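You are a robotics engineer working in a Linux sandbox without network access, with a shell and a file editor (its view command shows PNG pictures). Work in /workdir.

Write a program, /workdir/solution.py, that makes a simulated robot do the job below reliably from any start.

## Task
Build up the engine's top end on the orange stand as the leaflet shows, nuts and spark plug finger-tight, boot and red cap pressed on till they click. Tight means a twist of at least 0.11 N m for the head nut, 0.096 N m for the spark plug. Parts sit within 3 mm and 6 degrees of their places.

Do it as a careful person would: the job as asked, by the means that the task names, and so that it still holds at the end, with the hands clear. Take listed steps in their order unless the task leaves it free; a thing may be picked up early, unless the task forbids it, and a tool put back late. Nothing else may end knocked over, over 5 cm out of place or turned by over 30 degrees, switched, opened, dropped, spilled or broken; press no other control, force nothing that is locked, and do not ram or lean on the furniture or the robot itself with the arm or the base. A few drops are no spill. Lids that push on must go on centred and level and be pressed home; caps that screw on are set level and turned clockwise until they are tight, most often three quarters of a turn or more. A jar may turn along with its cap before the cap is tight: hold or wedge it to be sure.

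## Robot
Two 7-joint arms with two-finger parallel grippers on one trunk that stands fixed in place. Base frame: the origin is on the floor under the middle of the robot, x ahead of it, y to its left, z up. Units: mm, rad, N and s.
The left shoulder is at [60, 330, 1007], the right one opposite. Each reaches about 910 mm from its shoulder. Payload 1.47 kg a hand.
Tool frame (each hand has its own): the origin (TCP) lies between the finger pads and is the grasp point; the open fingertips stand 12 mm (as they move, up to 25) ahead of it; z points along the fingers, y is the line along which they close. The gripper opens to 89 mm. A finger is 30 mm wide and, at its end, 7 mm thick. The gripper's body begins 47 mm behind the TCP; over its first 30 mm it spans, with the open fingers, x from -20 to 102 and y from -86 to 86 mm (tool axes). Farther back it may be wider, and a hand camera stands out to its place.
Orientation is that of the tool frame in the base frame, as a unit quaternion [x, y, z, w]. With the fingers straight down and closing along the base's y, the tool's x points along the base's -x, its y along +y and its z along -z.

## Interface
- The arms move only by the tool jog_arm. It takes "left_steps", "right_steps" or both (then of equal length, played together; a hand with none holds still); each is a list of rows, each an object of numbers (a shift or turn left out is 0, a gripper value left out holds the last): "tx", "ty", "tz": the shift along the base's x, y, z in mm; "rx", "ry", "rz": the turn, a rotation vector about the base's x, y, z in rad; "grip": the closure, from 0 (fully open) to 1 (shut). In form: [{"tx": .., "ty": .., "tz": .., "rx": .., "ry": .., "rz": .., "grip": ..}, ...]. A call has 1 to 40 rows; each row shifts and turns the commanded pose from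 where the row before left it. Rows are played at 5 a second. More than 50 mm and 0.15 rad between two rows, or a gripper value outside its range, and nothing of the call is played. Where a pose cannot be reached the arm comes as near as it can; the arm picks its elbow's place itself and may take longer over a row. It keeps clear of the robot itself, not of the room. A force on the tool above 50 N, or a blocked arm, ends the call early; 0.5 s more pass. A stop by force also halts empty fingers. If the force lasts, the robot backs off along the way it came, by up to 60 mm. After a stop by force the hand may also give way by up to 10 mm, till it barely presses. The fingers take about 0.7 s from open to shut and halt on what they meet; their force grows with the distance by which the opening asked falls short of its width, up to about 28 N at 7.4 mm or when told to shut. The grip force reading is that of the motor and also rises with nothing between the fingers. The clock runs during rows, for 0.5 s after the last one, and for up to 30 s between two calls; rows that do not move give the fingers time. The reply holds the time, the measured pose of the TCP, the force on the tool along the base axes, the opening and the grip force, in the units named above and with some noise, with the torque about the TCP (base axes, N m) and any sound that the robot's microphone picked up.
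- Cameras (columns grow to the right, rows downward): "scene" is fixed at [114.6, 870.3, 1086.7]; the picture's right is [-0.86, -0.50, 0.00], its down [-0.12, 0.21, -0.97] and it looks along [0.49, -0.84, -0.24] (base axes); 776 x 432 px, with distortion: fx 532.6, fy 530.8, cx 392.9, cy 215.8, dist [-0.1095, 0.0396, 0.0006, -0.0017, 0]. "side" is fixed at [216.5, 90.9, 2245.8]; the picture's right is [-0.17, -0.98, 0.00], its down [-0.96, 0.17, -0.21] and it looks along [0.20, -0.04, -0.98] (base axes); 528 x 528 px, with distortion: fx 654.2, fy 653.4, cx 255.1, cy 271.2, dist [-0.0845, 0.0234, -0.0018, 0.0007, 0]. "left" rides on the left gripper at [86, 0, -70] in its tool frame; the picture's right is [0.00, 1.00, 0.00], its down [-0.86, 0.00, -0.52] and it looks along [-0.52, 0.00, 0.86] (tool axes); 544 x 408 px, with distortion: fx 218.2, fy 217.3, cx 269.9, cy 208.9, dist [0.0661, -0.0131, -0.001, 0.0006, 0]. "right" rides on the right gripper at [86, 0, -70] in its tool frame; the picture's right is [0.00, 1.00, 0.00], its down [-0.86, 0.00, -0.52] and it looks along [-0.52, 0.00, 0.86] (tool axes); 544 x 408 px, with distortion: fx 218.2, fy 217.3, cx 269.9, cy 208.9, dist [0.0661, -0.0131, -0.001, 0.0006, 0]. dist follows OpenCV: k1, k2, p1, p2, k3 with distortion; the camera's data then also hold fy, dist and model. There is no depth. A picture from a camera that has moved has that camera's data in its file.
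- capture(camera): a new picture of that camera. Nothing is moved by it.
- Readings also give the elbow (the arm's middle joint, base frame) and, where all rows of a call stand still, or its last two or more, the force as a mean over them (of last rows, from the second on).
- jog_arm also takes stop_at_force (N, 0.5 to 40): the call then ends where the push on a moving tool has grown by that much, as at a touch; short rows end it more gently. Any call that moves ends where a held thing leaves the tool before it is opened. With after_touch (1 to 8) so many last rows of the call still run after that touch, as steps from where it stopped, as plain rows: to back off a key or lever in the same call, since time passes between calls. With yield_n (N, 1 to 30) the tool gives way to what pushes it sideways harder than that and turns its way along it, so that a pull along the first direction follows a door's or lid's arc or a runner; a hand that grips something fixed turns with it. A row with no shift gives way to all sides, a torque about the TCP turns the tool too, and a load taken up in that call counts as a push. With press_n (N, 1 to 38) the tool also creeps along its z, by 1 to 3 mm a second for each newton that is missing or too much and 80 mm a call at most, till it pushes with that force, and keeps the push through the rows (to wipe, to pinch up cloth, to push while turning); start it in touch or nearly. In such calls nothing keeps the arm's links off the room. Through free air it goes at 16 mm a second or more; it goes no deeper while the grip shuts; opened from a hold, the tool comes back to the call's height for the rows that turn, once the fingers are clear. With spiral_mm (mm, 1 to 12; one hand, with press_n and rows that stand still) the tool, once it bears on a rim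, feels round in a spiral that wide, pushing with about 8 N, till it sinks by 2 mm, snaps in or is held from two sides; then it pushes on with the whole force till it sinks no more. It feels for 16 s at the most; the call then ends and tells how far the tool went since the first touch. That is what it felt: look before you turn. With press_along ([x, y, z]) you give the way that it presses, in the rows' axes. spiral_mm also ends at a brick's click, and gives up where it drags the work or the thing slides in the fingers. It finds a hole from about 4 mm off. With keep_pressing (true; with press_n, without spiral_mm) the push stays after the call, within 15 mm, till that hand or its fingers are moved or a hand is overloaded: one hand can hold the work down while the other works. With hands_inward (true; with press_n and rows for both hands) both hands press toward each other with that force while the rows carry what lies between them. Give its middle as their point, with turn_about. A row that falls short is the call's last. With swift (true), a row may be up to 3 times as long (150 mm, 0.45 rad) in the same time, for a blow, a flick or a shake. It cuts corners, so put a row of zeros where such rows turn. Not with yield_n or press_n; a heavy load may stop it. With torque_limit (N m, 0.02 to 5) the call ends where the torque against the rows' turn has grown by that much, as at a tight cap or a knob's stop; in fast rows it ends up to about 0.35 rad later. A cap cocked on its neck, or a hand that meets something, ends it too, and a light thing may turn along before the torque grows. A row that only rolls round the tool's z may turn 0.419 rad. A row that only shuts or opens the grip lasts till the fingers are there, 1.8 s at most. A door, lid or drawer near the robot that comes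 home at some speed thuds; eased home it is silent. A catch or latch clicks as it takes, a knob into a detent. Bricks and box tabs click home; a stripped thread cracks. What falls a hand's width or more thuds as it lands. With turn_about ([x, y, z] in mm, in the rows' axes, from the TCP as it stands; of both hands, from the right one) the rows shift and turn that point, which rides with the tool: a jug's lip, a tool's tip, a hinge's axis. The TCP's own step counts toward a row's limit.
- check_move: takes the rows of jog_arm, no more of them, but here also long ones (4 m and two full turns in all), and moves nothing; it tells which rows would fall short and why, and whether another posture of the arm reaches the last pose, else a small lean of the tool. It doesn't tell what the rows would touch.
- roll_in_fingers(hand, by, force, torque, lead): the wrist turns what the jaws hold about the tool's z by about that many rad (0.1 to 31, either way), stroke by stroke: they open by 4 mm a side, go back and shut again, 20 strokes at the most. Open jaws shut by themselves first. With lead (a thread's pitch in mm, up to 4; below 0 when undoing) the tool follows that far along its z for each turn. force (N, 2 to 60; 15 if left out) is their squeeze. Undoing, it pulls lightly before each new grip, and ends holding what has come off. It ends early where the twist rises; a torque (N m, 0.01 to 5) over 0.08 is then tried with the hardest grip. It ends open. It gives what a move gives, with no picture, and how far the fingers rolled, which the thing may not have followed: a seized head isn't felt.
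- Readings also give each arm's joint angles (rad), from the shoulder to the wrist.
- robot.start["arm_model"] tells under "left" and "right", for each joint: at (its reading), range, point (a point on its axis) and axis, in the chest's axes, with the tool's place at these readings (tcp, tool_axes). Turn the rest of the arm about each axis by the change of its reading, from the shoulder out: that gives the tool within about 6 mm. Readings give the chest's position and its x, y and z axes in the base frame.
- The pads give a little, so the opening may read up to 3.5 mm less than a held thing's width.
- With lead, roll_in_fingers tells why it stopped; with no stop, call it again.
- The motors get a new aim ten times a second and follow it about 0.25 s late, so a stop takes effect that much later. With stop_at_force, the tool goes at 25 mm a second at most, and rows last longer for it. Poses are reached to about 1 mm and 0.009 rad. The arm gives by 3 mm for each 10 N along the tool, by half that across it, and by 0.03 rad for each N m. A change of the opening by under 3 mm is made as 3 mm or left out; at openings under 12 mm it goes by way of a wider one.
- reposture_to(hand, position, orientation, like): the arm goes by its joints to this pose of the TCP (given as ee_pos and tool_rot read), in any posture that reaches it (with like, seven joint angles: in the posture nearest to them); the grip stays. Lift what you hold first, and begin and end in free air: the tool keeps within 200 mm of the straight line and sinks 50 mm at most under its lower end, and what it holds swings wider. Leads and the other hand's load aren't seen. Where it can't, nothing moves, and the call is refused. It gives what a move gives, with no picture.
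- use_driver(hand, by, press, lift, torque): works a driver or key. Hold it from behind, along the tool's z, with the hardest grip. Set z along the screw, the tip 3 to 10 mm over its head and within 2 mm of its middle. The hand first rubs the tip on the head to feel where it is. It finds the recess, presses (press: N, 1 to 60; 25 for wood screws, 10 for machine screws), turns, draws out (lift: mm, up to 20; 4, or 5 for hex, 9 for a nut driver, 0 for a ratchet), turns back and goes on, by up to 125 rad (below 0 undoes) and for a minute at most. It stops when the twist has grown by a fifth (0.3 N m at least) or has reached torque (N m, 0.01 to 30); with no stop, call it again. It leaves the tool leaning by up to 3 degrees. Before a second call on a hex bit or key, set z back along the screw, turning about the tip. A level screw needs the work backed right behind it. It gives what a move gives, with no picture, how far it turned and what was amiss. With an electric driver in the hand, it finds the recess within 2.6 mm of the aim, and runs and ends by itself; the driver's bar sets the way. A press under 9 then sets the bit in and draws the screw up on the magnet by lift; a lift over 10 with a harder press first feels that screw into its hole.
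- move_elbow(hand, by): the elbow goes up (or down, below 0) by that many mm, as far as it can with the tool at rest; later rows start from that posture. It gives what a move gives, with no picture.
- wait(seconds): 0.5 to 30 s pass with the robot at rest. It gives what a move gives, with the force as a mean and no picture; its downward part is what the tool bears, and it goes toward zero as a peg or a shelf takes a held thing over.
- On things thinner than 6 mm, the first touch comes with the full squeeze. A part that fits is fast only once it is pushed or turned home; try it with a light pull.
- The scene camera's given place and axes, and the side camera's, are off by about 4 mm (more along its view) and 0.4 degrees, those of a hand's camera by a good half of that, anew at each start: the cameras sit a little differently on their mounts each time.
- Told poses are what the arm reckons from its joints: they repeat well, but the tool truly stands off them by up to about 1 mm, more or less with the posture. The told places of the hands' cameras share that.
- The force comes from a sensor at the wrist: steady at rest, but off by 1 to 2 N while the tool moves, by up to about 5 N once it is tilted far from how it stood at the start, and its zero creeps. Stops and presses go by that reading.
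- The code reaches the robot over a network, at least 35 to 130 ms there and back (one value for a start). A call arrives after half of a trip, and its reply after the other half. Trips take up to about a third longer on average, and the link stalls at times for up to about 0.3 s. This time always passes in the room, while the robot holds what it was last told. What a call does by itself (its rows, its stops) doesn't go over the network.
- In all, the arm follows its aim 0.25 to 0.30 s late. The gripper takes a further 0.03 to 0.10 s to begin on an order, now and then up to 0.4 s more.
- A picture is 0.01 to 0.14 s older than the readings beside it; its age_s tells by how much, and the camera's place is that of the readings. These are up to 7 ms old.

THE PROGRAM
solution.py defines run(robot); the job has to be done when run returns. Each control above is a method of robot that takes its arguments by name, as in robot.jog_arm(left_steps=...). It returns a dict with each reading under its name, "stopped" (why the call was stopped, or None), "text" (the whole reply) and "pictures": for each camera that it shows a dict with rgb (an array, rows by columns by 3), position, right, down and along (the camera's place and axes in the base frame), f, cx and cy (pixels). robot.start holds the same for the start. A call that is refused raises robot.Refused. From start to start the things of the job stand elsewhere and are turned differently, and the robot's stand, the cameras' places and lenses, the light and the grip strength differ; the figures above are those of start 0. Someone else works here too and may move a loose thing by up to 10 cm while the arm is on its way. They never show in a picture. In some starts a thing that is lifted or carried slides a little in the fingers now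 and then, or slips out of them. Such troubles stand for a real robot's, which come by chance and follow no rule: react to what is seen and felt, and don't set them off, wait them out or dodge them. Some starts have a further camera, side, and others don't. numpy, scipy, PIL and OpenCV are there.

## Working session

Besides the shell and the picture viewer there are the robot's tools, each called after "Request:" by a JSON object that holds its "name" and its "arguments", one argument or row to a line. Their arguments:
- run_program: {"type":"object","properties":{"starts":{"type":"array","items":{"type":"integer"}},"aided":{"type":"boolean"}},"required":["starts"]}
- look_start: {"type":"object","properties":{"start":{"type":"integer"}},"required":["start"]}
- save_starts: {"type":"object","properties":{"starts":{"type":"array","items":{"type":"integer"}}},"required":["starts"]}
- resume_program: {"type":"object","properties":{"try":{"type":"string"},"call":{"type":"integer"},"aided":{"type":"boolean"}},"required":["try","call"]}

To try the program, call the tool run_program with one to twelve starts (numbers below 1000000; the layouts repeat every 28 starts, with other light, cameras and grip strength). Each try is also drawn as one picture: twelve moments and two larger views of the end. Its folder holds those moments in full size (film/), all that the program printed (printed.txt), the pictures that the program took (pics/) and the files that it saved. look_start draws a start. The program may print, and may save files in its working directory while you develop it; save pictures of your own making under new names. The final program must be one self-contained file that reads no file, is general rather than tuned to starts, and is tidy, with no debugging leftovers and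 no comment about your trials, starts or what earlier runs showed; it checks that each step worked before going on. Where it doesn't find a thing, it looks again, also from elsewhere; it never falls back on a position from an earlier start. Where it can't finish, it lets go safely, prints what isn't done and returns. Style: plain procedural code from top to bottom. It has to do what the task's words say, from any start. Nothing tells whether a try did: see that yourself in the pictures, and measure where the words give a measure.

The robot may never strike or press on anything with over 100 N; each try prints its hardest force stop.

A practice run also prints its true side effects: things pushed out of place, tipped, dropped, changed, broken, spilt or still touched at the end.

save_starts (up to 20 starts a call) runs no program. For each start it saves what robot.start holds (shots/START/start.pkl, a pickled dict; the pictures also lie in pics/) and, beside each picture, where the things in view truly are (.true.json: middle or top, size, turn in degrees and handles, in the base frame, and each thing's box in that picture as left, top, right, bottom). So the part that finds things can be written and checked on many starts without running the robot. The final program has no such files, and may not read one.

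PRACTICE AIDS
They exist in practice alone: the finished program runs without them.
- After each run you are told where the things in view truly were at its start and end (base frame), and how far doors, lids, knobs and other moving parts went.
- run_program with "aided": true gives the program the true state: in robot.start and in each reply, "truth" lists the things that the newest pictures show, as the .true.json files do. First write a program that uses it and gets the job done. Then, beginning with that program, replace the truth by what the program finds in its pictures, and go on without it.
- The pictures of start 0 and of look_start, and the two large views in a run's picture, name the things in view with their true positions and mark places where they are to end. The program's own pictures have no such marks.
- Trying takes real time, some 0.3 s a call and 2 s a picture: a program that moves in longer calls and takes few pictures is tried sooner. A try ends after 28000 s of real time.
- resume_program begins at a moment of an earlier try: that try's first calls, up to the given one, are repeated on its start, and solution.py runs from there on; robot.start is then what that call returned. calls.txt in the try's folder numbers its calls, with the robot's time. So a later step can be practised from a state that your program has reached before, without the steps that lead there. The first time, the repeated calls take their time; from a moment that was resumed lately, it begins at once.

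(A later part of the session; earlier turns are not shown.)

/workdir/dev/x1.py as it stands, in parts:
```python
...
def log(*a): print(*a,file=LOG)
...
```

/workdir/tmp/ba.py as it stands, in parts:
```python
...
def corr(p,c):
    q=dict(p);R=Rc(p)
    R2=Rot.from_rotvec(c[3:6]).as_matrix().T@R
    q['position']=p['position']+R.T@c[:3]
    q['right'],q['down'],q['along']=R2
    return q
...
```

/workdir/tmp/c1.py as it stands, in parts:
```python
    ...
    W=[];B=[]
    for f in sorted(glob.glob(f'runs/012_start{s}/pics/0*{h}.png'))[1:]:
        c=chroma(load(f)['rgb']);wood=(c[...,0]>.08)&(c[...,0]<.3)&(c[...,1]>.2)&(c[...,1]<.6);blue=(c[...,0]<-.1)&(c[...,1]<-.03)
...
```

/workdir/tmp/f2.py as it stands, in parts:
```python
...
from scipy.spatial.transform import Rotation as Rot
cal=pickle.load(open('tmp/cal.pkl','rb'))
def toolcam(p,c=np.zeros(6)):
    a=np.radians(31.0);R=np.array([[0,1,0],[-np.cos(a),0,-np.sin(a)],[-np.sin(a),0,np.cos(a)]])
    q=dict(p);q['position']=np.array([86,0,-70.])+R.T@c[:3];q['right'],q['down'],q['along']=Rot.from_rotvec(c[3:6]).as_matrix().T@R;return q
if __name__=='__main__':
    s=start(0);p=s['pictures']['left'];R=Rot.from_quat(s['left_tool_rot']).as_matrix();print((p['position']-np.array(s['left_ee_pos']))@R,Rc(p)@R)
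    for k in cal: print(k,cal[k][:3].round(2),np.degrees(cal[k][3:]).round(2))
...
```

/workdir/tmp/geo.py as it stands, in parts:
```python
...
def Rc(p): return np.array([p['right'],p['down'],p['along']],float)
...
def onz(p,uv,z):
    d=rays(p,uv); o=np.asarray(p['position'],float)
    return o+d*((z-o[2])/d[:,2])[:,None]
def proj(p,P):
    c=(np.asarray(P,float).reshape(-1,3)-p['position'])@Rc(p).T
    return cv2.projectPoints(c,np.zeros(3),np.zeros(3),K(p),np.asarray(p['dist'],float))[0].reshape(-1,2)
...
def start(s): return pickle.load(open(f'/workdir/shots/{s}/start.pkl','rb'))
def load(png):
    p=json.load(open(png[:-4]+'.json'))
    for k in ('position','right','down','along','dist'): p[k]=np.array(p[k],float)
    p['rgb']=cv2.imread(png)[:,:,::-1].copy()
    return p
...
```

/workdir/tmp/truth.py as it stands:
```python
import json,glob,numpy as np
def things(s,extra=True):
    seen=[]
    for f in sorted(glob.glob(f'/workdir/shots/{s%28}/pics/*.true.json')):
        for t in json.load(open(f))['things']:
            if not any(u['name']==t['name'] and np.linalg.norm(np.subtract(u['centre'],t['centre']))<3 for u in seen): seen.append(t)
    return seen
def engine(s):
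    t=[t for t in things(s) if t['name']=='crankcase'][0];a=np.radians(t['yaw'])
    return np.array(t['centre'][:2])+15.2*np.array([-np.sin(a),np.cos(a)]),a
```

View /workdir/tmp/a.png

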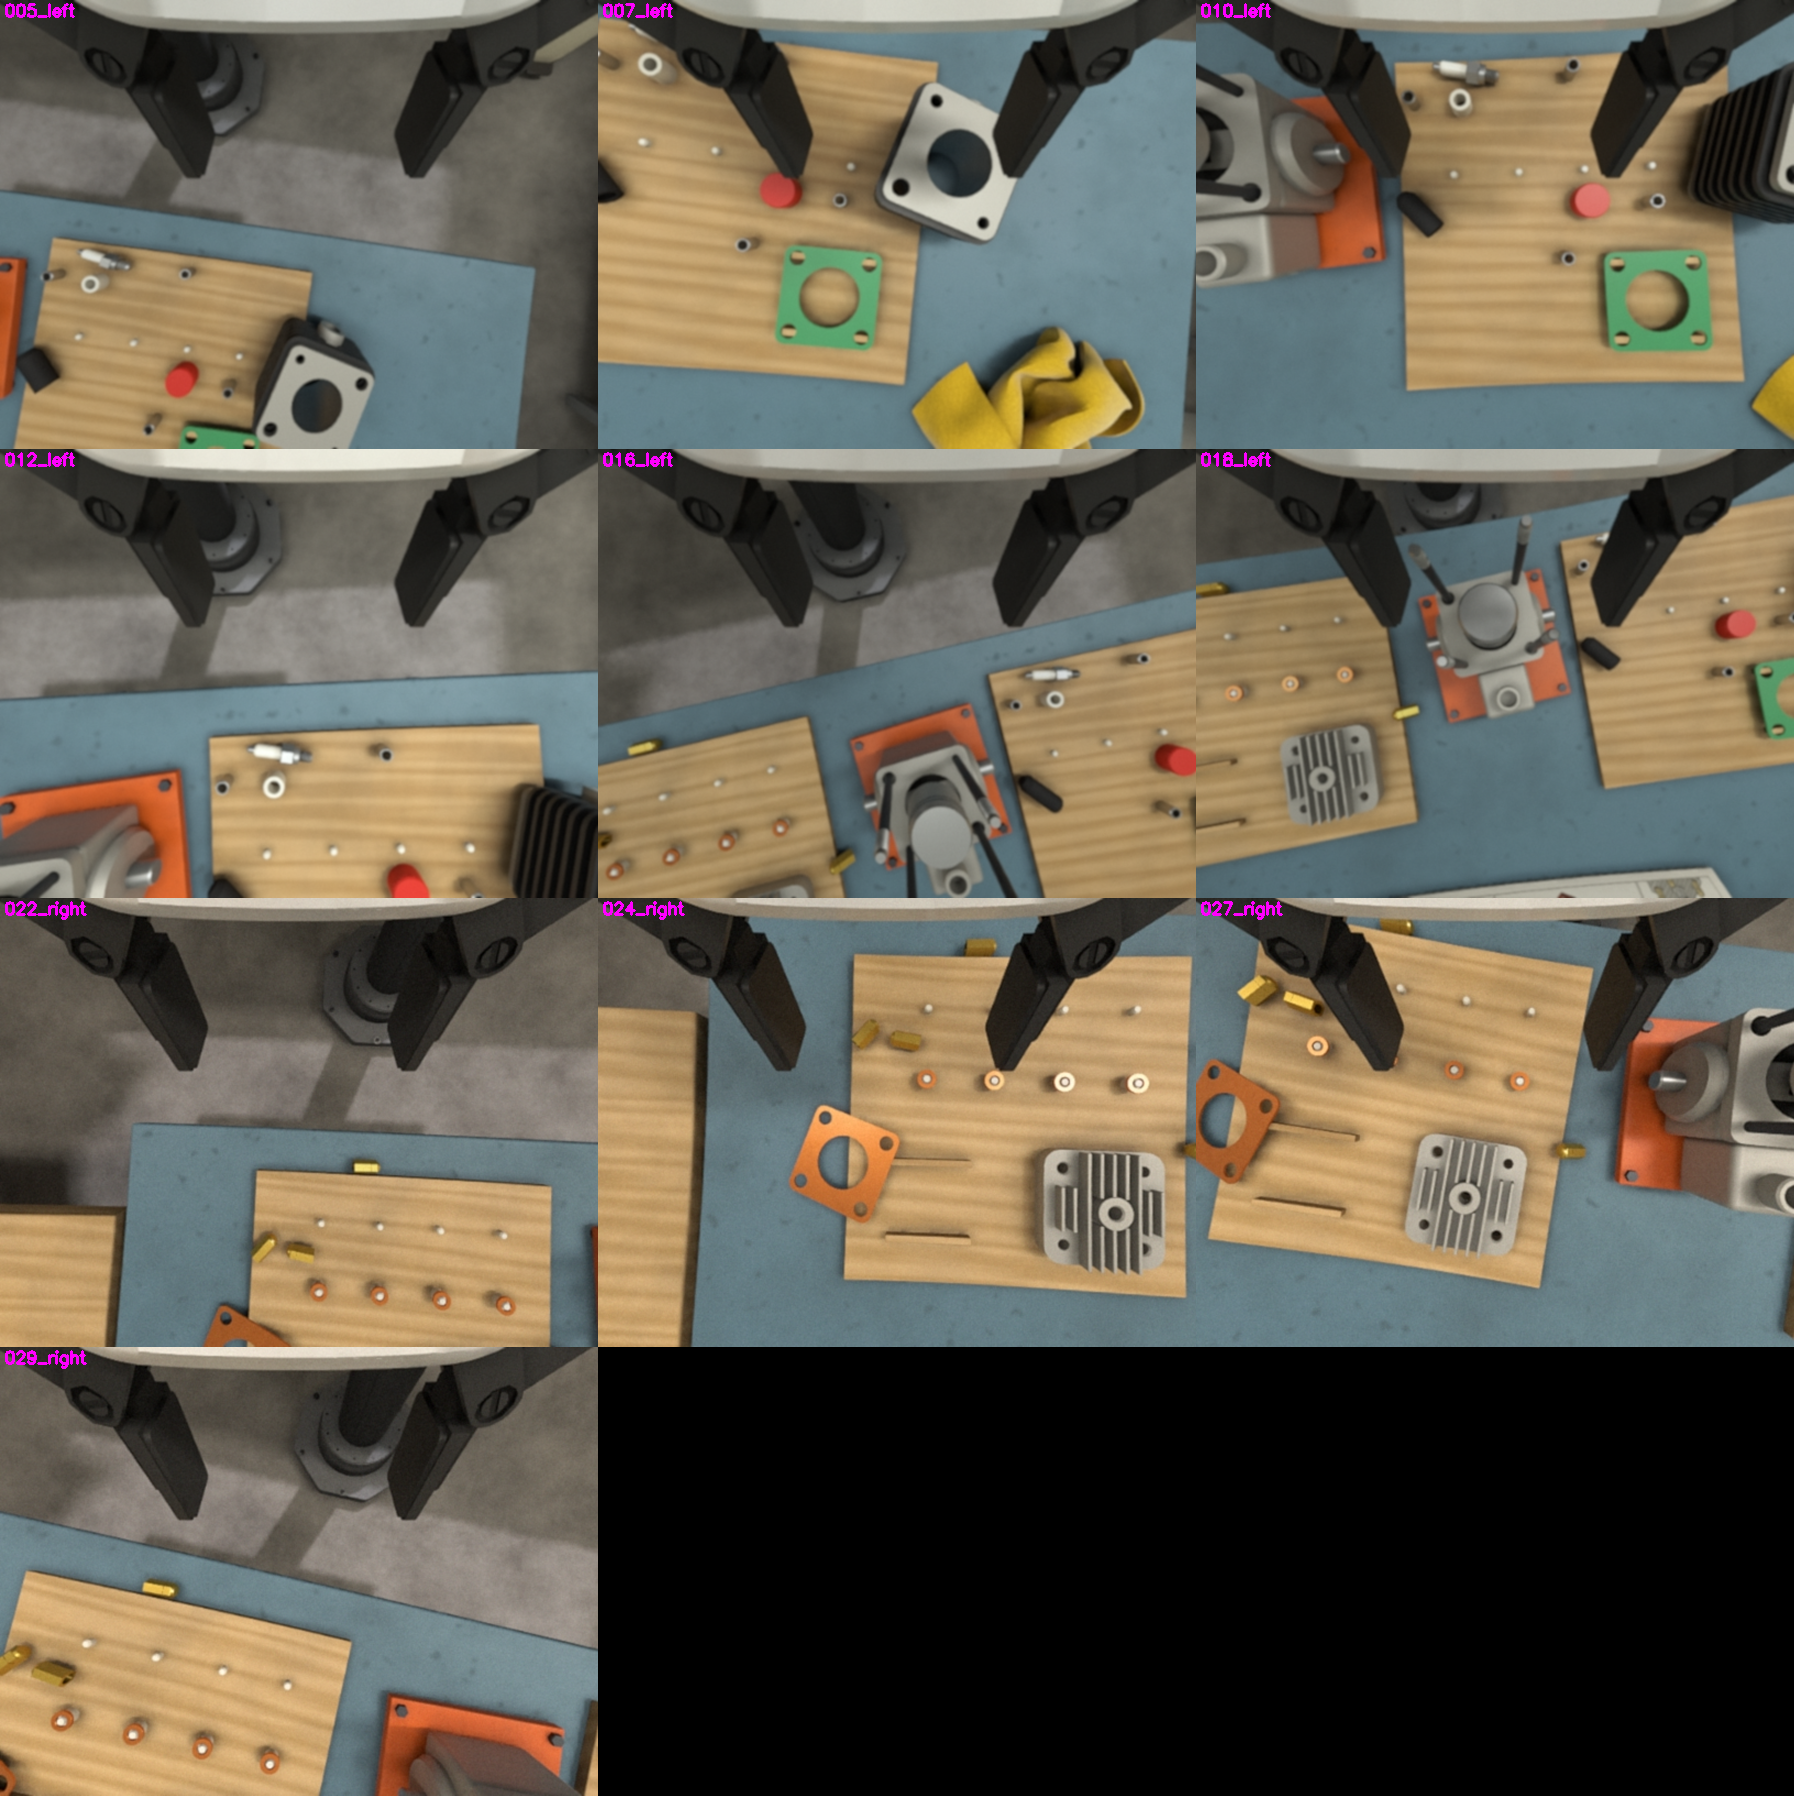

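```bash
cd /workdir; python -c "
import sys;sys.path.insert(0,'tmp')
from truth import *
import collections
D=collections.defaultdict(list)
for s in range(28):
    e,a=engine(s);o=[]
    for t in things(s):
        c=np.array(t['centre']);D[t['name']].append(np.r_[c[:2]-e,c[2],t['tilt'],np.hypot(c[0]-60,c[1]-330),np.hypot(c[0]-60,c[1]+330)])
        if t['name'] in('base gasket','cylinder barrel','head gasket','cylinder head'):
            o.append('%s z%d t%d y%d L%d R%d'%(t['name'].split()[0][:4]+t['name'].split()[1][0],c[2],t['tilt'],t['yaw'],D[t['name']][-1][4],D[t['name']][-1][5]))
    print(s,e.round(),round(np.degrees(a)),' | '.join(o))
np.set_printoptions(suppress=True,precision=0,linewidth=200)
for k,v in D.items(): v=np.array(v);print(k,len(v),v.min(0),v.max(0))
"; tail -5 runs/013_start0/printed.txt; ls runs/013_start0 runs/013_start0/film
```

```text
0 [678.  -9.] -84 baseg z758 t0 y-90 L655 R920 | cylib z779 t0 y-90 L672 R819 | headg z752 t12 y-36 L1019 R703 | cylih z762 t0 y-87 L839 R661
1 [737.  19.] -93 baseg z757 t8 y-16 L680 R970 | cylib z779 t0 y-90 L711 R889 | headg z754 t12 y-42 L994 R713 | cylih z762 t0 y102 L862 R699
2 [687.  84.] -79 baseg z758 t0 y-90 L611 R961 | cylib z779 t0 y-5 L577 R817 | headg z754 t12 y85 L857 R566 | cylih z762 t0 y-90 L730 R617
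3 [704.  64.] 169 baseg z748 t9 y78 L558 R985 | cylib z779 t0 y-90 L655 R883 | headg z751 t11 y21 L946 R676 | cylih z762 t0 y-90 L787 R687
4 [563. 111.] -180 baseg z758 t0 y-90 L571 R971 | cylib z779 t0 y-154 L587 R849 | headg z753 t12 y-115 L791 R610 | cylih z762 t0 y-90 L668 R591
5 [685.  92.] 94 baseg z758 t0 y-90 L759 R1062 | cylib z777 t8 y164 L654 R1047 | headg z750 t11 y70 L984 R724 | cylih z762 t0 y-90 L872 R782
6 [612. 113.] -88 baseg z755 t6 y-173 L504 R963 | cylib z779 t0 y-60 L522 R873 | headg z752 t11 y-42 L798 R523 | cylih z762 t0 y27 L685 R582
7 [678. 128.] -88 baseg z758 t0 y-90 L669 R1031 | cylib z779 t0 y-90 L652 R917 | headg z758 t0 y-102 L867 R667 | cylih z762 t0 y81 L751 R708
8 [596. 174.] -90 baseg z758 t0 y-90 L589 R1022 | cylib z779 t0 y86 L516 R898 | headg z754 t12 y149 L729 R505 | cylih z762 t0 y-90 L650 R641
9 [636. 126.] 87 baseg z755 t6 y175 L533 R916 | cylib z779 t0 y-24 L582 R844 | headg z754 t12 y113 L822 R591 | cylih z762 t0 y-92 L669 R589
10 [658. 131.] 98 baseg z755 t6 y58 L690 R1032 | cylib z779 t0 y-90 L702 R954 | headg z756 t7 y11 L859 R662 | cylih z762 t0 y101 L793 R736
11 [731.  73.] -97 baseg z756 t2 y-174 L586 R948 | cylib z779 t0 y-1 L635 R903 | headg z751 t11 y163 L957 R697 | cylih z762 t0 y-143 L791 R682
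12 [657.  32.] -89 baseg z758 t10 y-178 L556 R897 | cylib z779 t0 y-1 L586 R761 | headg z756 t12 y-29 L907 R652 | cylih z762 t0 y-90 L777 R625
13 [607.  35.] -87 baseg z755 t7 y-107 L536 R898 | cylib z779 t0 y-37 L568 R764 | headg z758 t0 y-19 L868 R590 | cylih z762 t0 y3 L753 R557
14 [640. 123.] -103 baseg z755 t7 y169 L641 R1022 | cylib z779 t0 y-70 L637 R917 | headg z758 t9 y104 L780 R586 | cylih z762 t0 y-90 L760 R704
15 [574.  23.] -86 baseg z756 t7 y-12 L506 R848 | cylib z779 t0 y-97 L579 R757 | headg z755 t6 y174 L895 R601 | cylih z762 t0 y54 L760 R578
16 [619. 120.] -92 baseg z758 t0 y-90 L571 R971 | cylib z779 t0 y-71 L534 R816 | headg z751 t11 y158 L841 R619 | cylih z762 t0 y-139 L681 R588
17 [688.  47.] -18 baseg z758 t0 y-90 L656 R956 | cylib z779 t0 y-83 L631 R846 | headg z755 t9 y158 L934 R635 | cylih z762 t11 y1 L882 R515
18 [684.  30.] -86 baseg z758 t0 y-90 L656 R956 | cylib z779 t0 y-32 L634 R817 | headg z754 t9 y40 L901 R571 | cylih z762 t0 y-102 L833 R672
19 [732. 130.] -78 baseg z756 t2 y-70 L595 R979 | cylib z779 t0 y-93 L622 R906 | headg z755 t7 y20 L806 R636 | cylih z762 t0 y-90 L760 R704
20 [682. 137.] -92 baseg z758 t0 y-91 L621 R1008 | cylib z779 t0 y91 L624 R884 | headg z755 t7 y-3 L752 R594 | cylih z762 t0 y-85 L703 R656
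21 [634.  26.] -101 baseg z757 t8 y12 L512 R870 | cylib z779 t0 y-90 L563 R776 | headg z750 t10 y-75 L828 R424 | cylih z762 t0 y-93 L712 R542
22 [696. 187.] -83 baseg z751 t12 y-100 L645 R1091 | cylib z779 t0 y-173 L654 R966 | headg z755 t7 y-89 L816 R637 | cylih z762 t0 y-154 L730 R701
23 [775.  91.] -91 baseg z754 t5 y-145 L642 R1006 | cylib z779 t0 y-172 L771 R956 | headg z754 t12 y-33 L960 R715 | cylih z762 t0 y-88 L827 R711
24 [490.  39.] 92 baseg z758 t0 y-54 L547 R892 | cylib z779 t0 y11 L612 R793 | headg z758 t0 y173 L811 R550 | cylih z762 t0 y-90 L739 R576
25 [639.  72.] -105 baseg z758 t0 y-90 L660 R993 | cylib z776 t9 y88 L518 R972 | headg z752 t12 y56 L914 R728 | cylih z762 t0 y-93 L756 R657
26 [704. 151.] 6 baseg z758 t0 y-177 L714 R1067 | cylib z779 t0 y-89 L700 R972 | headg z755 t7 y-113 L888 R685 | cylih z762 t0 y82 L816 R732
27 [671.  36.] 92 baseg z758 t0 y177 L710 R1017 | cylib z779 t0 y-3 L704 R904 | headg z759 t2 y30 L889 R615 | cylih z762 t0 y-90 L857 R721
crankcase 28 [-15. -15. 823.   0. 531. 579.] [ 15.  15. 823.   0. 740. 817.]
base gasket 28 [-112.  294.  748.    0.  504.  848.] [ 130.  436.  758.   12.  760. 1091.]
cylinder barrel 28 [-93. 147. 776.   0. 516. 757.] [ 167.  440.  779.    9.  771. 1048.]
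hollow dowel 112 [-262.   68.  746.    0.  317.  579.] [ 109.  438.  757.   90.  756. 1069.]
head gasket 28 [-153. -429.  750.    0.  729.  424.] [ 143. -299.  759.   12. 1019.  729.]
cylinder head 28 [-116. -436.  762.    0.  650.  515.] [ 127. -176.  762.   11.  883.  783.]
copper washer 111 [-156. -367.  758.    0.  544.  433.] [  20. -145.  759.    7.  882.  691.]
head nut 85 [-250. -459.  746.   59.  386.  320.] [173.  53. 756. 122. 999. 863.]
runs/013_start0:
calls.txt
film
film.png
log.txt
pics
printed.txt
solution.py

runs/013_start0/film:
00_626s.png
01_661s.png
02_661s.png
03_698s.png
04_698s.png
05_737s.png
06_737s.png
07_778s.png
08_778s.png
09_820s.png
10_820s.png
11_823s.png
```

```bash
cd /workdir; mkdir -p src; cat > src/a_geometry.py <<'EOF'
"""Builds the engine's top end on its stand, in the leaflet's order.

Every thing is a small model of convex solids with a pose (a 4 x 4 matrix). The
hand cameras find the poses by laying the models' edges onto the pictures. A
height map of all that was found tells which grasps and ways are free.
Units: mm, N and s; angles in degrees unless they come from or go to the robot.
"""
import itertools

import cv2
import numpy as np
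from scipy.spatial import ConvexHull
from scipy.spatial.transform import Rotation

HANDS = ("left", "right")
UP = np.array([0.0, 0.0, 1.0])


class Failed(Exception):
    """A step can't be finished."""


# ---------------------------------------------------------------- geometry

def unit(vector):
    return vector / (np.linalg.norm(vector, axis=-1, keepdims=True) + 1e-12)


def turn(axis, degrees):
    return Rotation.from_euler(axis, degrees, degrees=True).as_matrix()


def frame(place=(0, 0, 0), rotation=np.eye(3)):
    pose = np.eye(4)
    pose[:3, :3], pose[:3, 3] = rotation, place
    return pose


def shifted(pose, by):
    return frame(pose[:3, 3] + by, pose[:3, :3])


def carry(pose, points):
    """Takes points from the pose's own axes to those in which the pose is given."""
    return np.asarray(points, float) @ pose[:3, :3].T + pose[:3, 3]


def bearing(vector):
    return np.degrees(np.arctan2(vector[..., 1], vector[..., 0]))


def wrapped(degrees):
    return (degrees + 180) % 360 - 180


def heading(degrees):
    return np.array([np.cos(np.radians(degrees)), np.sin(np.radians(degrees)), 0.0])


def circle(radius, z, x=0.0, y=0.0, sides=24):
    angle = np.arange(sides) * 2 * np.pi / sides
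    return np.c_[x + radius * np.cos(angle), y + radius * np.sin(angle), np.full(sides, z)]


def oblong(x0, x1, y0, y1, z, corner=0.0):
    """A level rectangle with rounded corners, anticlockwise."""
    centres = [(x1 - corner, y1 - corner), (x0 + corner, y1 - corner),
               (x0 + corner, y0 + corner), (x1 - corner, y0 + corner)]
    steps = (0, 30, 60, 90) if corner else (0,)
    return np.array([np.r_[centre, z] + corner * heading(90 * i + step)
                     for i, centre in enumerate(centres) for step in steps])


def solid(*outlines):
    """The convex body round the given outlines: its corners and its bounding planes."""
    corners = np.vstack(outlines)
    return {"corners": corners, "planes": np.unique(ConvexHull(corners).equations.round(3), axis=0)}


def post(radius, z0, z1, x=0.0, y=0.0, sides=24):
    return solid(circle(radius, z0, x, y, sides), circle(radius, z1, x, y, sides))


def block(x0, x1, y0, y1, z0, z1, corner=0.0):
    return solid(oblong(x0, x1, y0, y1, z0, corner), oblong(x0, x1, y0, y1, z1, corner))


def rim(points, shade, depth=0.0, hole=False):
    """A level edge to look for. The shade lies inside it, or round it if it is a hole's."""
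    points = points[::-1] if hole else points
    return {"from": points, "to": np.roll(points, -1, axis=0), "shade": shade, "depth": depth}


def outline(body, shade):
    """The silhouette of a solid, as an edge to look for."""
    return {"body": body, "shade": shade}

EOF
cat > tmp/f3.py <<'EOF'
import sys;sys.path.insert(0,'tmp')
from f2 import *
s=int(sys.argv[1])
P=[load(f) for f in sorted(glob.glob(f'runs/012_start{s}/pics/0*left.png')+glob.glob(f'runs/006_start{s}/pics/0*left.png'))]
m=np.max([p['rgb'] for p in P],0);m2=np.mean([p['rgb'] for p in P],0).astype(np.uint8);q=toolcam(P[0],cal[(s,'left')])
ims=[]
for mm,g in((m,.6),(m2,.45)):
  im=cv2.resize(mm[235:375,90:210,::-1],None,fx=7,fy=7,interpolation=cv2.INTER_CUBIC);im=(255*(im/255.)**g).astype(np.uint8)
  def L(a,b,c=(0,0,255)):
    uv=(proj(q,np.linspace(a,b,10))-[90,235]+.5)*7-.5;cv2.polylines(im,[uv.round().astype(np.int32)],False,c,1)
  if g==.6:
    h=-44.4
    L((16,-52.3,-27),(16,-52.3,-2));L((15,-44.4,12),(15,-51,12));L((-12,h,11),(13,h,11));L((-14.5,h,8),(-14.5,h,-21))
  ims.append(im)
cv2.imwrite('tmp/a.png',np.hstack(ims))
for k in cal: print(k,cal[k][:3].round(2),np.degrees(cal[k][3:]).round(2))
EOF
python tmp/f3.py 0
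```

```text
(0, 'left') [ 0.07 -1.79  1.79] [-0.19  0.18  0.15]
(0, 'right') [ -1.84 -19.84  35.78] [-0.08  0.22  0.21]
(3, 'left') [-0.02 -1.11  1.78] [-0.2  -0.17 -0.07]
(5, 'left') [ 1.2   0.44 -1.63] [-0.35  0.12  0.2 ]
(6, 'left') [ 1.41  0.21 -6.74] [-0.29 -0.1   0.26]
(8, 'left') [-0.95 -2.72  3.17] [0.06 0.11 0.27]
(23, 'left') [-1.65  0.53 -4.1 ] [-0.05  0.02  0.17]
```

View /workdir/tmp/a.png

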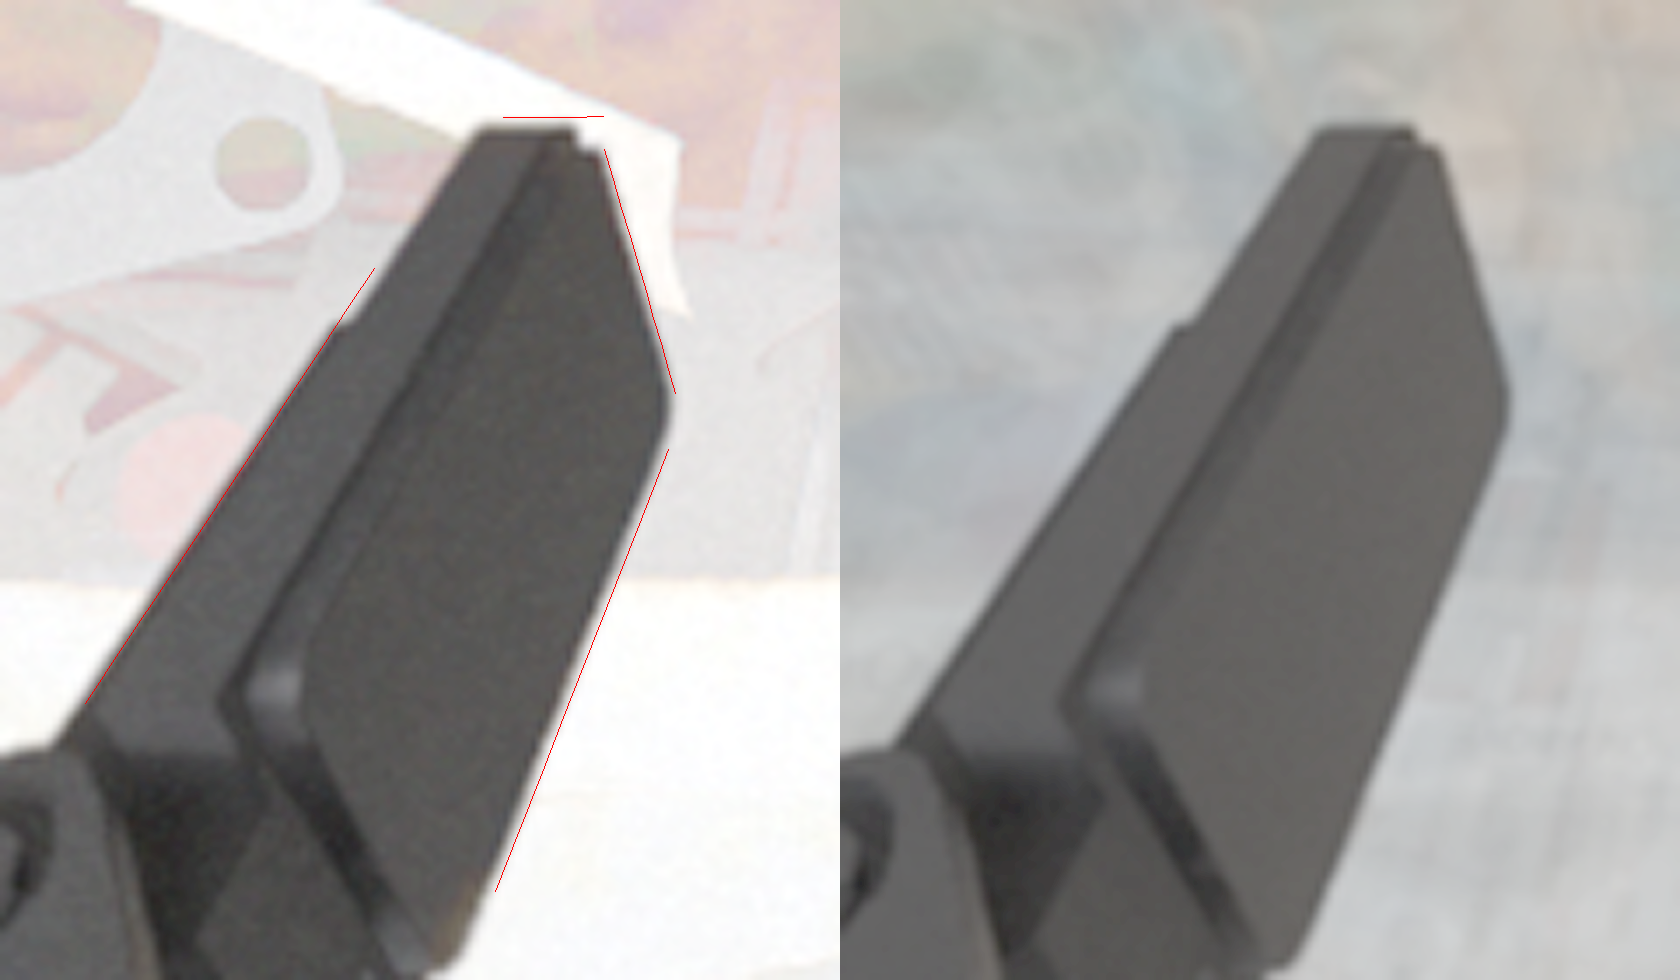

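```bash
cd /workdir; cat > tmp/f4.py <<'EOF'
import sys;sys.path.insert(0,'tmp')
from geo import *
import glob
from scipy.spatial.transform import Rotation as Rot
from scipy.optimize import least_squares
from ba import corr
cal=pickle.load(open('tmp/cal.pkl','rb'))
def told(s,h):
    st=start(s);p=st['pictures'][h];R=Rot.from_quat(st[h+'_tool_rot']).as_matrix()
    q=dict(p);q['position']=(np.array(p['position'])-np.array(st[h+'_ee_pos']))@R;q['right'],q['down'],q['along']=Rc(p)@R;return q
# edges: (a,b) on the -y finger, oriented so that the dark side is inside
def edges(t):
    return [((15.5,t[0],-25),(15.5,t[0],-9)),((15.5,t[1],-3),(15.5,t[1],9)),((15.5,-50,t[2]),(15.5,-47.5,t[2])),((11,-44.4,t[3]),(-10,-44.4,t[3])),((t[4],-44.4,6),(t[4],-44.4,-22))]
def pts(t):
    P=[];T=[]
    for (a,b),n in zip(edges(t),(14,10,5,12,14)):
        a=np.array(a,float);b=np.array(b,float);p=np.linspace(a,b,n);d=np.tile((b-a)/np.linalg.norm(b-a),(n,1))
        P+=[p,p*[1,-1,1]];T+=[-d,d*[1,-1,1]]
    return np.vstack(P),np.vstack(T)
def measure(q,g,t,L):
    P,T=pts(t);uv=proj(q,P);d=proj(q,P+T)-uv;d/=np.linalg.norm(d,axis=1)[:,None];n=np.c_[-d[:,1],d[:,0]]
    o=np.arange(-L,L+.01,.25);m=(uv[:,None]+o[None,:,None]*n[:,None]).astype(np.float32)
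    pr=cv2.remap(g,m[...,0],m[...,1],cv2.INTER_LINEAR);dr=pr[:,6:]-pr[:,:-6];k=np.clip(dr.argmax(1),1,dr.shape[1]-2);i=np.arange(len(k))
    a,b,c=dr[i,k-1],dr[i,k],dr[i,k+1];off=o[k+3]+.25*np.clip(.5*(a-c)/(a-2*b+c-1e-6),-1,1)
    return uv+off[:,None]*n,n,b
cams=[]
for s in list(range(12))+[23]:
  for h in ('left','right'):
    F=sorted(glob.glob(f'runs/012_start{s}/pics/0*{h}.png')) if s<12 else sorted(glob.glob(f'runs/006_start{s}/pics/0*{h}.png'))
    if len(F)<4: continue
    g=np.mean([load(f)['rgb'] for f in F],0).mean(2).astype(np.float32);cams.append((s,h,told(s,h),g))
t=np.array([-52,-51.3,11,10.5,-14.5]);C=np.zeros((len(cams),7))
sd=np.array([3,3,4,.004,.004,.004,.3])
def one(q,c,t,M):
    uv,n,b=M;return ((proj(corr(q,c),pts(t)[0])-uv)*n).sum(1)+c[6]
for it,L in enumerate((14,8,4,3,3)):
    M=[measure(corr(q,C[i]),g,t,L) for i,(s,h,q,g) in enumerate(cams)]
    for i,(s,h,q,g) in enumerate(cams):
        C[i]=least_squares(lambda c:np.r_[one(q,c,t,M[i]),.5*c/sd],C[i],loss='soft_l1',f_scale=.3,x_scale=sd).x
    if it>=2:
        def res(x):
            t=x[:5];CC=x[5:].reshape(-1,7);o=[]
            for i,(s,h,q,g) in enumerate(cams):
                o+=[one(q,CC[i],t,M[i]),.5*CC[i]/sd]
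                if (s,h) in cal and h=='left': o.append((CC[i,:6]-cal[s,h])/[.5,.5,.5,.001,.001,.001]*.5)
            return np.concatenate(o)
        x=least_squares(res,np.r_[t,C.ravel()],loss='soft_l1',f_scale=.3,x_scale=np.r_[np.ones(5),np.tile(sd,len(cams))],max_nfev=6).x;t=x[:5];C=x[5:].reshape(-1,7);print(t.round(2))
np.set_printoptions(precision=2,suppress=True,linewidth=200)
for i,(s,h,q,g) in enumerate(cams):
    c=least_squares(lambda c:np.r_[one(q,c,t,M[i]),.5*c/sd],C[i],loss='soft_l1',f_scale=.3,x_scale=sd).x
    print(s,h,c[:3],np.degrees(c[3:6]),c[6:],np.abs(one(q,c,t,M[i])).mean().round(2),(cal[s,h][:3],np.degrees(cal[s,h][3:])) if (s,h) in cal and h=='left' else '')
print(C.mean(0),C.std(0))
EOF
time python tmp/f4.py
```

```text
[-52.32 -51.55  10.29  10.87 -14.06]
[-52.94 -51.98   9.58   9.65 -13.94]
[-53.04 -52.08   9.65   9.58 -13.8 ]
0 left [-0.21 -1.86  0.79] [0.05 0.39 0.08] [-0.08] 0.09 (array([ 0.07, -1.79,  1.79]), array([-0.19,  0.18,  0.15]))
0 right [ 0.01 -0.84  2.73] [-0.24  0.11  0.14] [-0.1] 0.11 
1 left [ 1.2  -0.04 -0.31] [-0.06  0.11 -0.14] [-0.06] 0.13 
1 right [ 0.31  1.04 -2.95] [-0.09  0.04  0.02] [-0.05] 0.09 
2 left [-0.39  0.08 -1.97] [ 0.09 -0.01  0.14] [0.08] 0.09 
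2 right [ 0.11  0.81 -4.34] [ 0.28 -0.1   0.06] [-0.14] 0.09 
3 left [-0.95 -0.55  0.31] [-0.03 -0.05 -0.05] [-0.12] 0.08 (array([-0.02, -1.11,  1.78]), array([-0.2 , -0.17, -0.07]))
3 right [0.34 1.74 1.47] [-0.51 -0.04  0.01] [-0.12] 0.14 
4 left [-1.29  0.85  0.62] [-0.18 -0.27 -0.01] [-0.18] 0.11 
4 right [-0.63 -0.35 -1.11] [ 0.22 -0.03 -0.  ] [0.05] 0.09 
5 left [-0.03  0.54 -1.67] [-0.05  0.71 -0.1 ] [-0.27] 0.11 (array([ 1.2 ,  0.44, -1.63]), array([-0.35,  0.12,  0.2 ]))
5 right [-0.82 -0.91 -1.86] [ 0.19 -0.23  0.14] [-0.04] 0.11 
6 left [ 0.73  1.08 -5.03] [ 0.46  0.37 -0.07] [0.04] 0.12 (array([ 1.41,  0.21, -6.74]), array([-0.29, -0.1 ,  0.26]))
6 right [-0.22 -1.7   2.66] [-0.14 -0.17 -0.09] [-0.] 0.1 
7 left [-2.08  0.23  2.33] [-0.53 -0.3   0.18] [-0.01] 0.15 
7 right [ 0.66 -1.02  3.47] [-0.11 -0.03 -0.19] [-0.3] 0.1 
8 left [-1.02 -2.9   1.45] [0.21 0.05 0.07] [0.05] 0.1 (array([-0.95, -2.72,  3.17]), array([0.06, 0.11, 0.27]))
8 right [ 0.66 -0.53 -4.95] [0.22 0.22 0.15] [0.09] 0.1 
9 left [ 0.16  0.44 -4.43] [ 0.31  0.39 -0.09] [-0.01] 0.11 
9 right [ 0.74  1.42 -3.39] [ 0.03  0.21 -0.04] [-0.09] 0.08 
10 left [ 0.32  1.35 -0.24] [-0.56  0.45 -0.31] [-0.27] 0.13 
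10 right [-0.69  1.29 -2.15] [-0.05 -0.27  0.14] [0.05] 0.1 
11 left [-0.42 -0.37 -6.19] [ 0.67  0.14 -0.06] [0.19] 0.13 
11 right [1.06 0.86 0.64] [-0.25  0.08 -0.01] [-0.02] 0.13 
23 left [-1.    0.84 -3.72] [ 0.14 -0.15  0.19] [0.12] 0.11 (array([-1.65,  0.53, -4.1 ]), array([-0.05,  0.02,  0.17]))
23 right [ 0.64  0.45 -1.44] [-0.02  0.33  0.1 ] [-0.08] 0.09 
[-0.01 -0.03 -1.08 -0.    0.    0.   -0.05] [0.89 1.14 2.64 0.   0.   0.   0.12]
real	0m10.623s
user	0m12.485s
sys	0m0.240s
```

```bash
cd /workdir; cat > tmp/c3.py <<'EOF'
import sys;sys.path.insert(0,'tmp')
from geo import *;from truth import *
import glob,collections
np.set_printoptions(precision=2,suppress=True,linewidth=220)
D=collections.defaultdict(list)
def lab(im):
    g=np.log(cv2.GaussianBlur(im.astype(np.float32),(0,0),.7)+8);return np.dstack([g.mean(2),g[...,0]-g[...,1],g[...,1]-g[...,2]])
for s in range(12):
  T=things(s);e,ya=engine(s)
  for h in('left','right'):
    P=[load(f) for f in sorted(glob.glob(f'runs/012_start{s}/pics/0*{h}.png'))[1:]]
    Ls=[lab(p['rgb']) for p in P];A=np.vstack([l[:240:3,::3].reshape(-1,3) for l in Ls])
    t=A[:,1]+A[:,2];w=np.median(A[(t>.25)&(t<.7)],0);b=np.median(A[(t<-.15)],0)
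    n=np.r_[w[0],(w[1:]*.38+b[1:]*.62)]
    pw=[];
    for p,l in zip(P,Ls):
        a=l[:240:3,::3].reshape(-1,3);t=a[:,1]+a[:,2];pw.append(np.median(a[(t>.25)&(t<.7),0]))
        def add(k,X):
            uv=proj(p,X);ok=(uv[:,0]>3)&(uv[:,0]<540)&(uv[:,1]>3)&(uv[:,1]<240)
            for u,v in uv[ok]: D[k].append(l[int(v+.5),int(u+.5)]-n)
        for t in T:
            c=np.array(t['centre']);a=np.radians(t['yaw']);R=np.array([[np.cos(a),-np.sin(a),0],[np.sin(a),np.cos(a),0],[0,0,1]])
            if 'gasket' in t['name']: add(t['name'],c+np.array([[35,0,0],[-35,0,0],[0,35,0],[0,-35,0]])@R.T)
            if t['name']=='head nut': add('nut',c+np.array([[0,0,0],[3,0,0],[-3,0,0],[0,3,0],[0,-3,0]]))
            if t['name']=='copper washer': add('washer',c+np.array([[6.5,0,1],[-6.5,0,1],[0,6.5,1],[0,-6.5,1]]))
            if t['name']=='cylinder barrel' and t['tilt']==0: add('barrel',c+np.array([[29,0,30],[-41,0,30],[-6,35,30],[-6,-35,30]])@R.T);add('fins',c+np.array([[-52,0,0],[-6,46,0],[-6,-46,0]])@R.T)
            if t['name']=='cylinder head': add('head',c+np.array([[42,26,1],[-42,26,1],[26,-42,1],[-26,-42,1]])@R.T)
            if t['name']=='crankcase': add('plate',np.r_[e,749]+np.array([[55,-75,0],[-55,-75,0],[50,57,0],[-50,57,0]])@R.T);add('piston',np.r_[e,857]+np.array([[0,0,0],[10,0,0]]))
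    print(s,h,'wood',w,'bench',b,'diff',w-b,'per picture',np.array(pw)-w[0])
for k,v in D.items(): v=np.array(v);print(k,len(v),*[np.percentile(v[:,i],[5,25,50,75,95]) for i in range(3)])
EOF
python tmp/c3.py
```

```text
0 left wood [5.07 0.16 0.25] bench [ 4.91 -0.23 -0.14] diff [0.16 0.39 0.39] per picture [ 0.05 -0.05 -0.04  0.06 -0.03 -0.06]
0 right wood [5.13 0.16 0.25] bench [ 4.92 -0.23 -0.15] diff [0.21 0.39 0.4 ] per picture [ 0.06 -0.03 -0.03 -0.03]
1 left wood [4.94 0.26 0.35] bench [ 4.78 -0.13 -0.05] diff [0.16 0.39 0.4 ] per picture [ 0.07 -0.12 -0.01  0.04  0.   -0.13]
1 right wood [4.93 0.14 0.27] bench [ 4.73 -0.25 -0.14] diff [0.2  0.39 0.41] per picture [-0.03  0.02  0.01  0.02]
2 left wood [5.17 0.17 0.29] bench [ 5.02 -0.21 -0.09] diff [0.15 0.39 0.38] per picture [ 0.08 -0.02  0.01 -0.01 -0.03 -0.04]
2 right wood [5.12 0.16 0.28] bench [ 4.86 -0.23 -0.11] diff [0.27 0.39 0.39] per picture [ 0.07 -0.1  -0.14 -0.02]
3 left wood [5.1  0.13 0.25] bench [ 4.94 -0.26 -0.13] diff [0.15 0.39 0.38] per picture [ 0.03 -0.02  0.03 -0.03 -0.    0.02]
3 right wood [5.12 0.13 0.26] bench [ 4.89 -0.25 -0.13] diff [0.23 0.39 0.38] per picture [ 0.03 -0.06 -0.07  0.02]
4 left wood [4.96 0.16 0.27] bench [ 4.82 -0.23 -0.13] diff [0.14 0.39 0.41] per picture [ 0.03 -0.05 -0.07 -0.01  0.02  0.02]
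4 right wood [5.09 0.16 0.27] bench [ 4.9  -0.23 -0.14] diff [0.19 0.39 0.41] per picture [-0.    0.04 -0.03 -0.02]
5 left wood [4.97 0.17 0.35] bench [ 4.82 -0.22 -0.06] diff [0.15 0.39 0.4 ] per picture [-0.02  0.06  0.03  0.1  -0.04 -0.04]
5 right wood [5.07 0.2  0.36] bench [ 4.85 -0.18 -0.04] diff [0.22 0.38 0.4 ] per picture [-0.02 -0.01 -0.01  0.04]
6 left wood [5.09 0.18 0.31] bench [ 4.93 -0.21 -0.07] diff [0.16 0.39 0.38] per picture [-0.01  0.   -0.07 -0.02  0.02  0.11]
6 right wood [5.2  0.15 0.29] bench [ 4.97 -0.24 -0.09] diff [0.22 0.39 0.38] per picture [-0.01  0.01 -0.04  0.02]
7 left wood [5.15 0.12 0.23] bench [ 5.03 -0.26 -0.15] diff [0.12 0.39 0.38] per picture [-0.04  0.04  0.08  0.02  0.   -0.05]
7 right wood [5.06 0.17 0.27] bench [ 4.92 -0.22 -0.11] diff [0.15 0.39 0.38] per picture [ 0.13 -0.06  0.01 -0.03]
8 left wood [5.04 0.15 0.28] bench [ 4.89 -0.24 -0.1 ] diff [0.14 0.39 0.38] per picture [ 0.01  0.04  0.02 -0.   -0.04  0.01]
8 right wood [5.12 0.15 0.3 ] bench [ 4.89 -0.24 -0.08] diff [0.23 0.39 0.38] per picture [-0.03  0.    0.03  0.01]
9 left wood [5.04 0.21 0.33] bench [ 4.89 -0.18 -0.06] diff [0.14 0.39 0.39] per picture [-0.01 -0.02 -0.01 -0.02  0.06 -0.01]
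9 right wood [5.11 0.19 0.33] bench [ 4.91 -0.2  -0.07] diff [0.2  0.38 0.4 ] per picture [ 0.07 -0.11 -0.57 -0.01]
10 left wood [4.96 0.15 0.3 ] bench [ 4.81 -0.24 -0.09] diff [0.15 0.39 0.39] per picture [ 0.   -0.08 -0.02  0.02  0.04 -0.02]
10 right wood [5.14 0.16 0.27] bench [ 4.92 -0.22 -0.11] diff [0.22 0.39 0.39] per picture [ 0.02 -0.06 -0.    0.06]
11 left wood [4.98 0.18 0.35] bench [ 4.85 -0.21 -0.05] diff [0.13 0.38 0.4 ] per picture [-0.05  0.07  0.01  0.04 -0.01  0.02]
11 right wood [5.11 0.17 0.34] bench [ 4.92 -0.22 -0.06] diff [0.19 0.38 0.4 ] per picture [-0.02 -0.01 -0.03  0.03]
base gasket 185 [-0.32 -0.2  -0.14 -0.07  0.09] [-0.58 -0.5  -0.42 -0.14  0.24] [-0.14  0.22  0.25  0.29  0.34]
barrel 171 [-0.37  0.03  0.19  0.24  0.32] [-0.13  0.08  0.08  0.08  0.25] [-0.15 -0.02 -0.01 -0.01  0.25]
fins 124 [-1.66 -1.31 -0.63  0.18  0.29] [0.07 0.08 0.09 0.17 0.22] [-0.05 -0.02 -0.01  0.07  0.16]
piston 79 [-0.91 -0.09  0.08  0.2   0.45] [0.05 0.06 0.08 0.18 0.24] [-0.07 -0.05 -0.04  0.19  0.24]
head gasket 153 [-0.76 -0.51 -0.36 -0.17  0.09] [-0.13  0.27  0.57  0.59  0.61] [-0.02  0.4   0.56  0.58  0.78]
washer 646 [-0.48 -0.26 -0.11  0.05  0.24] [0.15 0.26 0.39 0.48 0.54] [0.07 0.25 0.34 0.43 0.52]
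nut 461 [-0.74 -0.52 -0.15  0.11  0.31] [0.08 0.16 0.23 0.27 0.34] [0.22 0.52 0.67 0.76 0.9 ]
plate 168 [-0.66 -0.34 -0.2  -0.11  0.07] [0.06 0.45 0.64 0.72 0.77] [-0.05  0.11  0.28  0.4   0.49]
head 184 [-0.55 -0.01  0.1   0.18  0.25] [0.07 0.08 0.08 0.09 0.11] [-0.03 -0.02 -0.02 -0.01  0.02]
```

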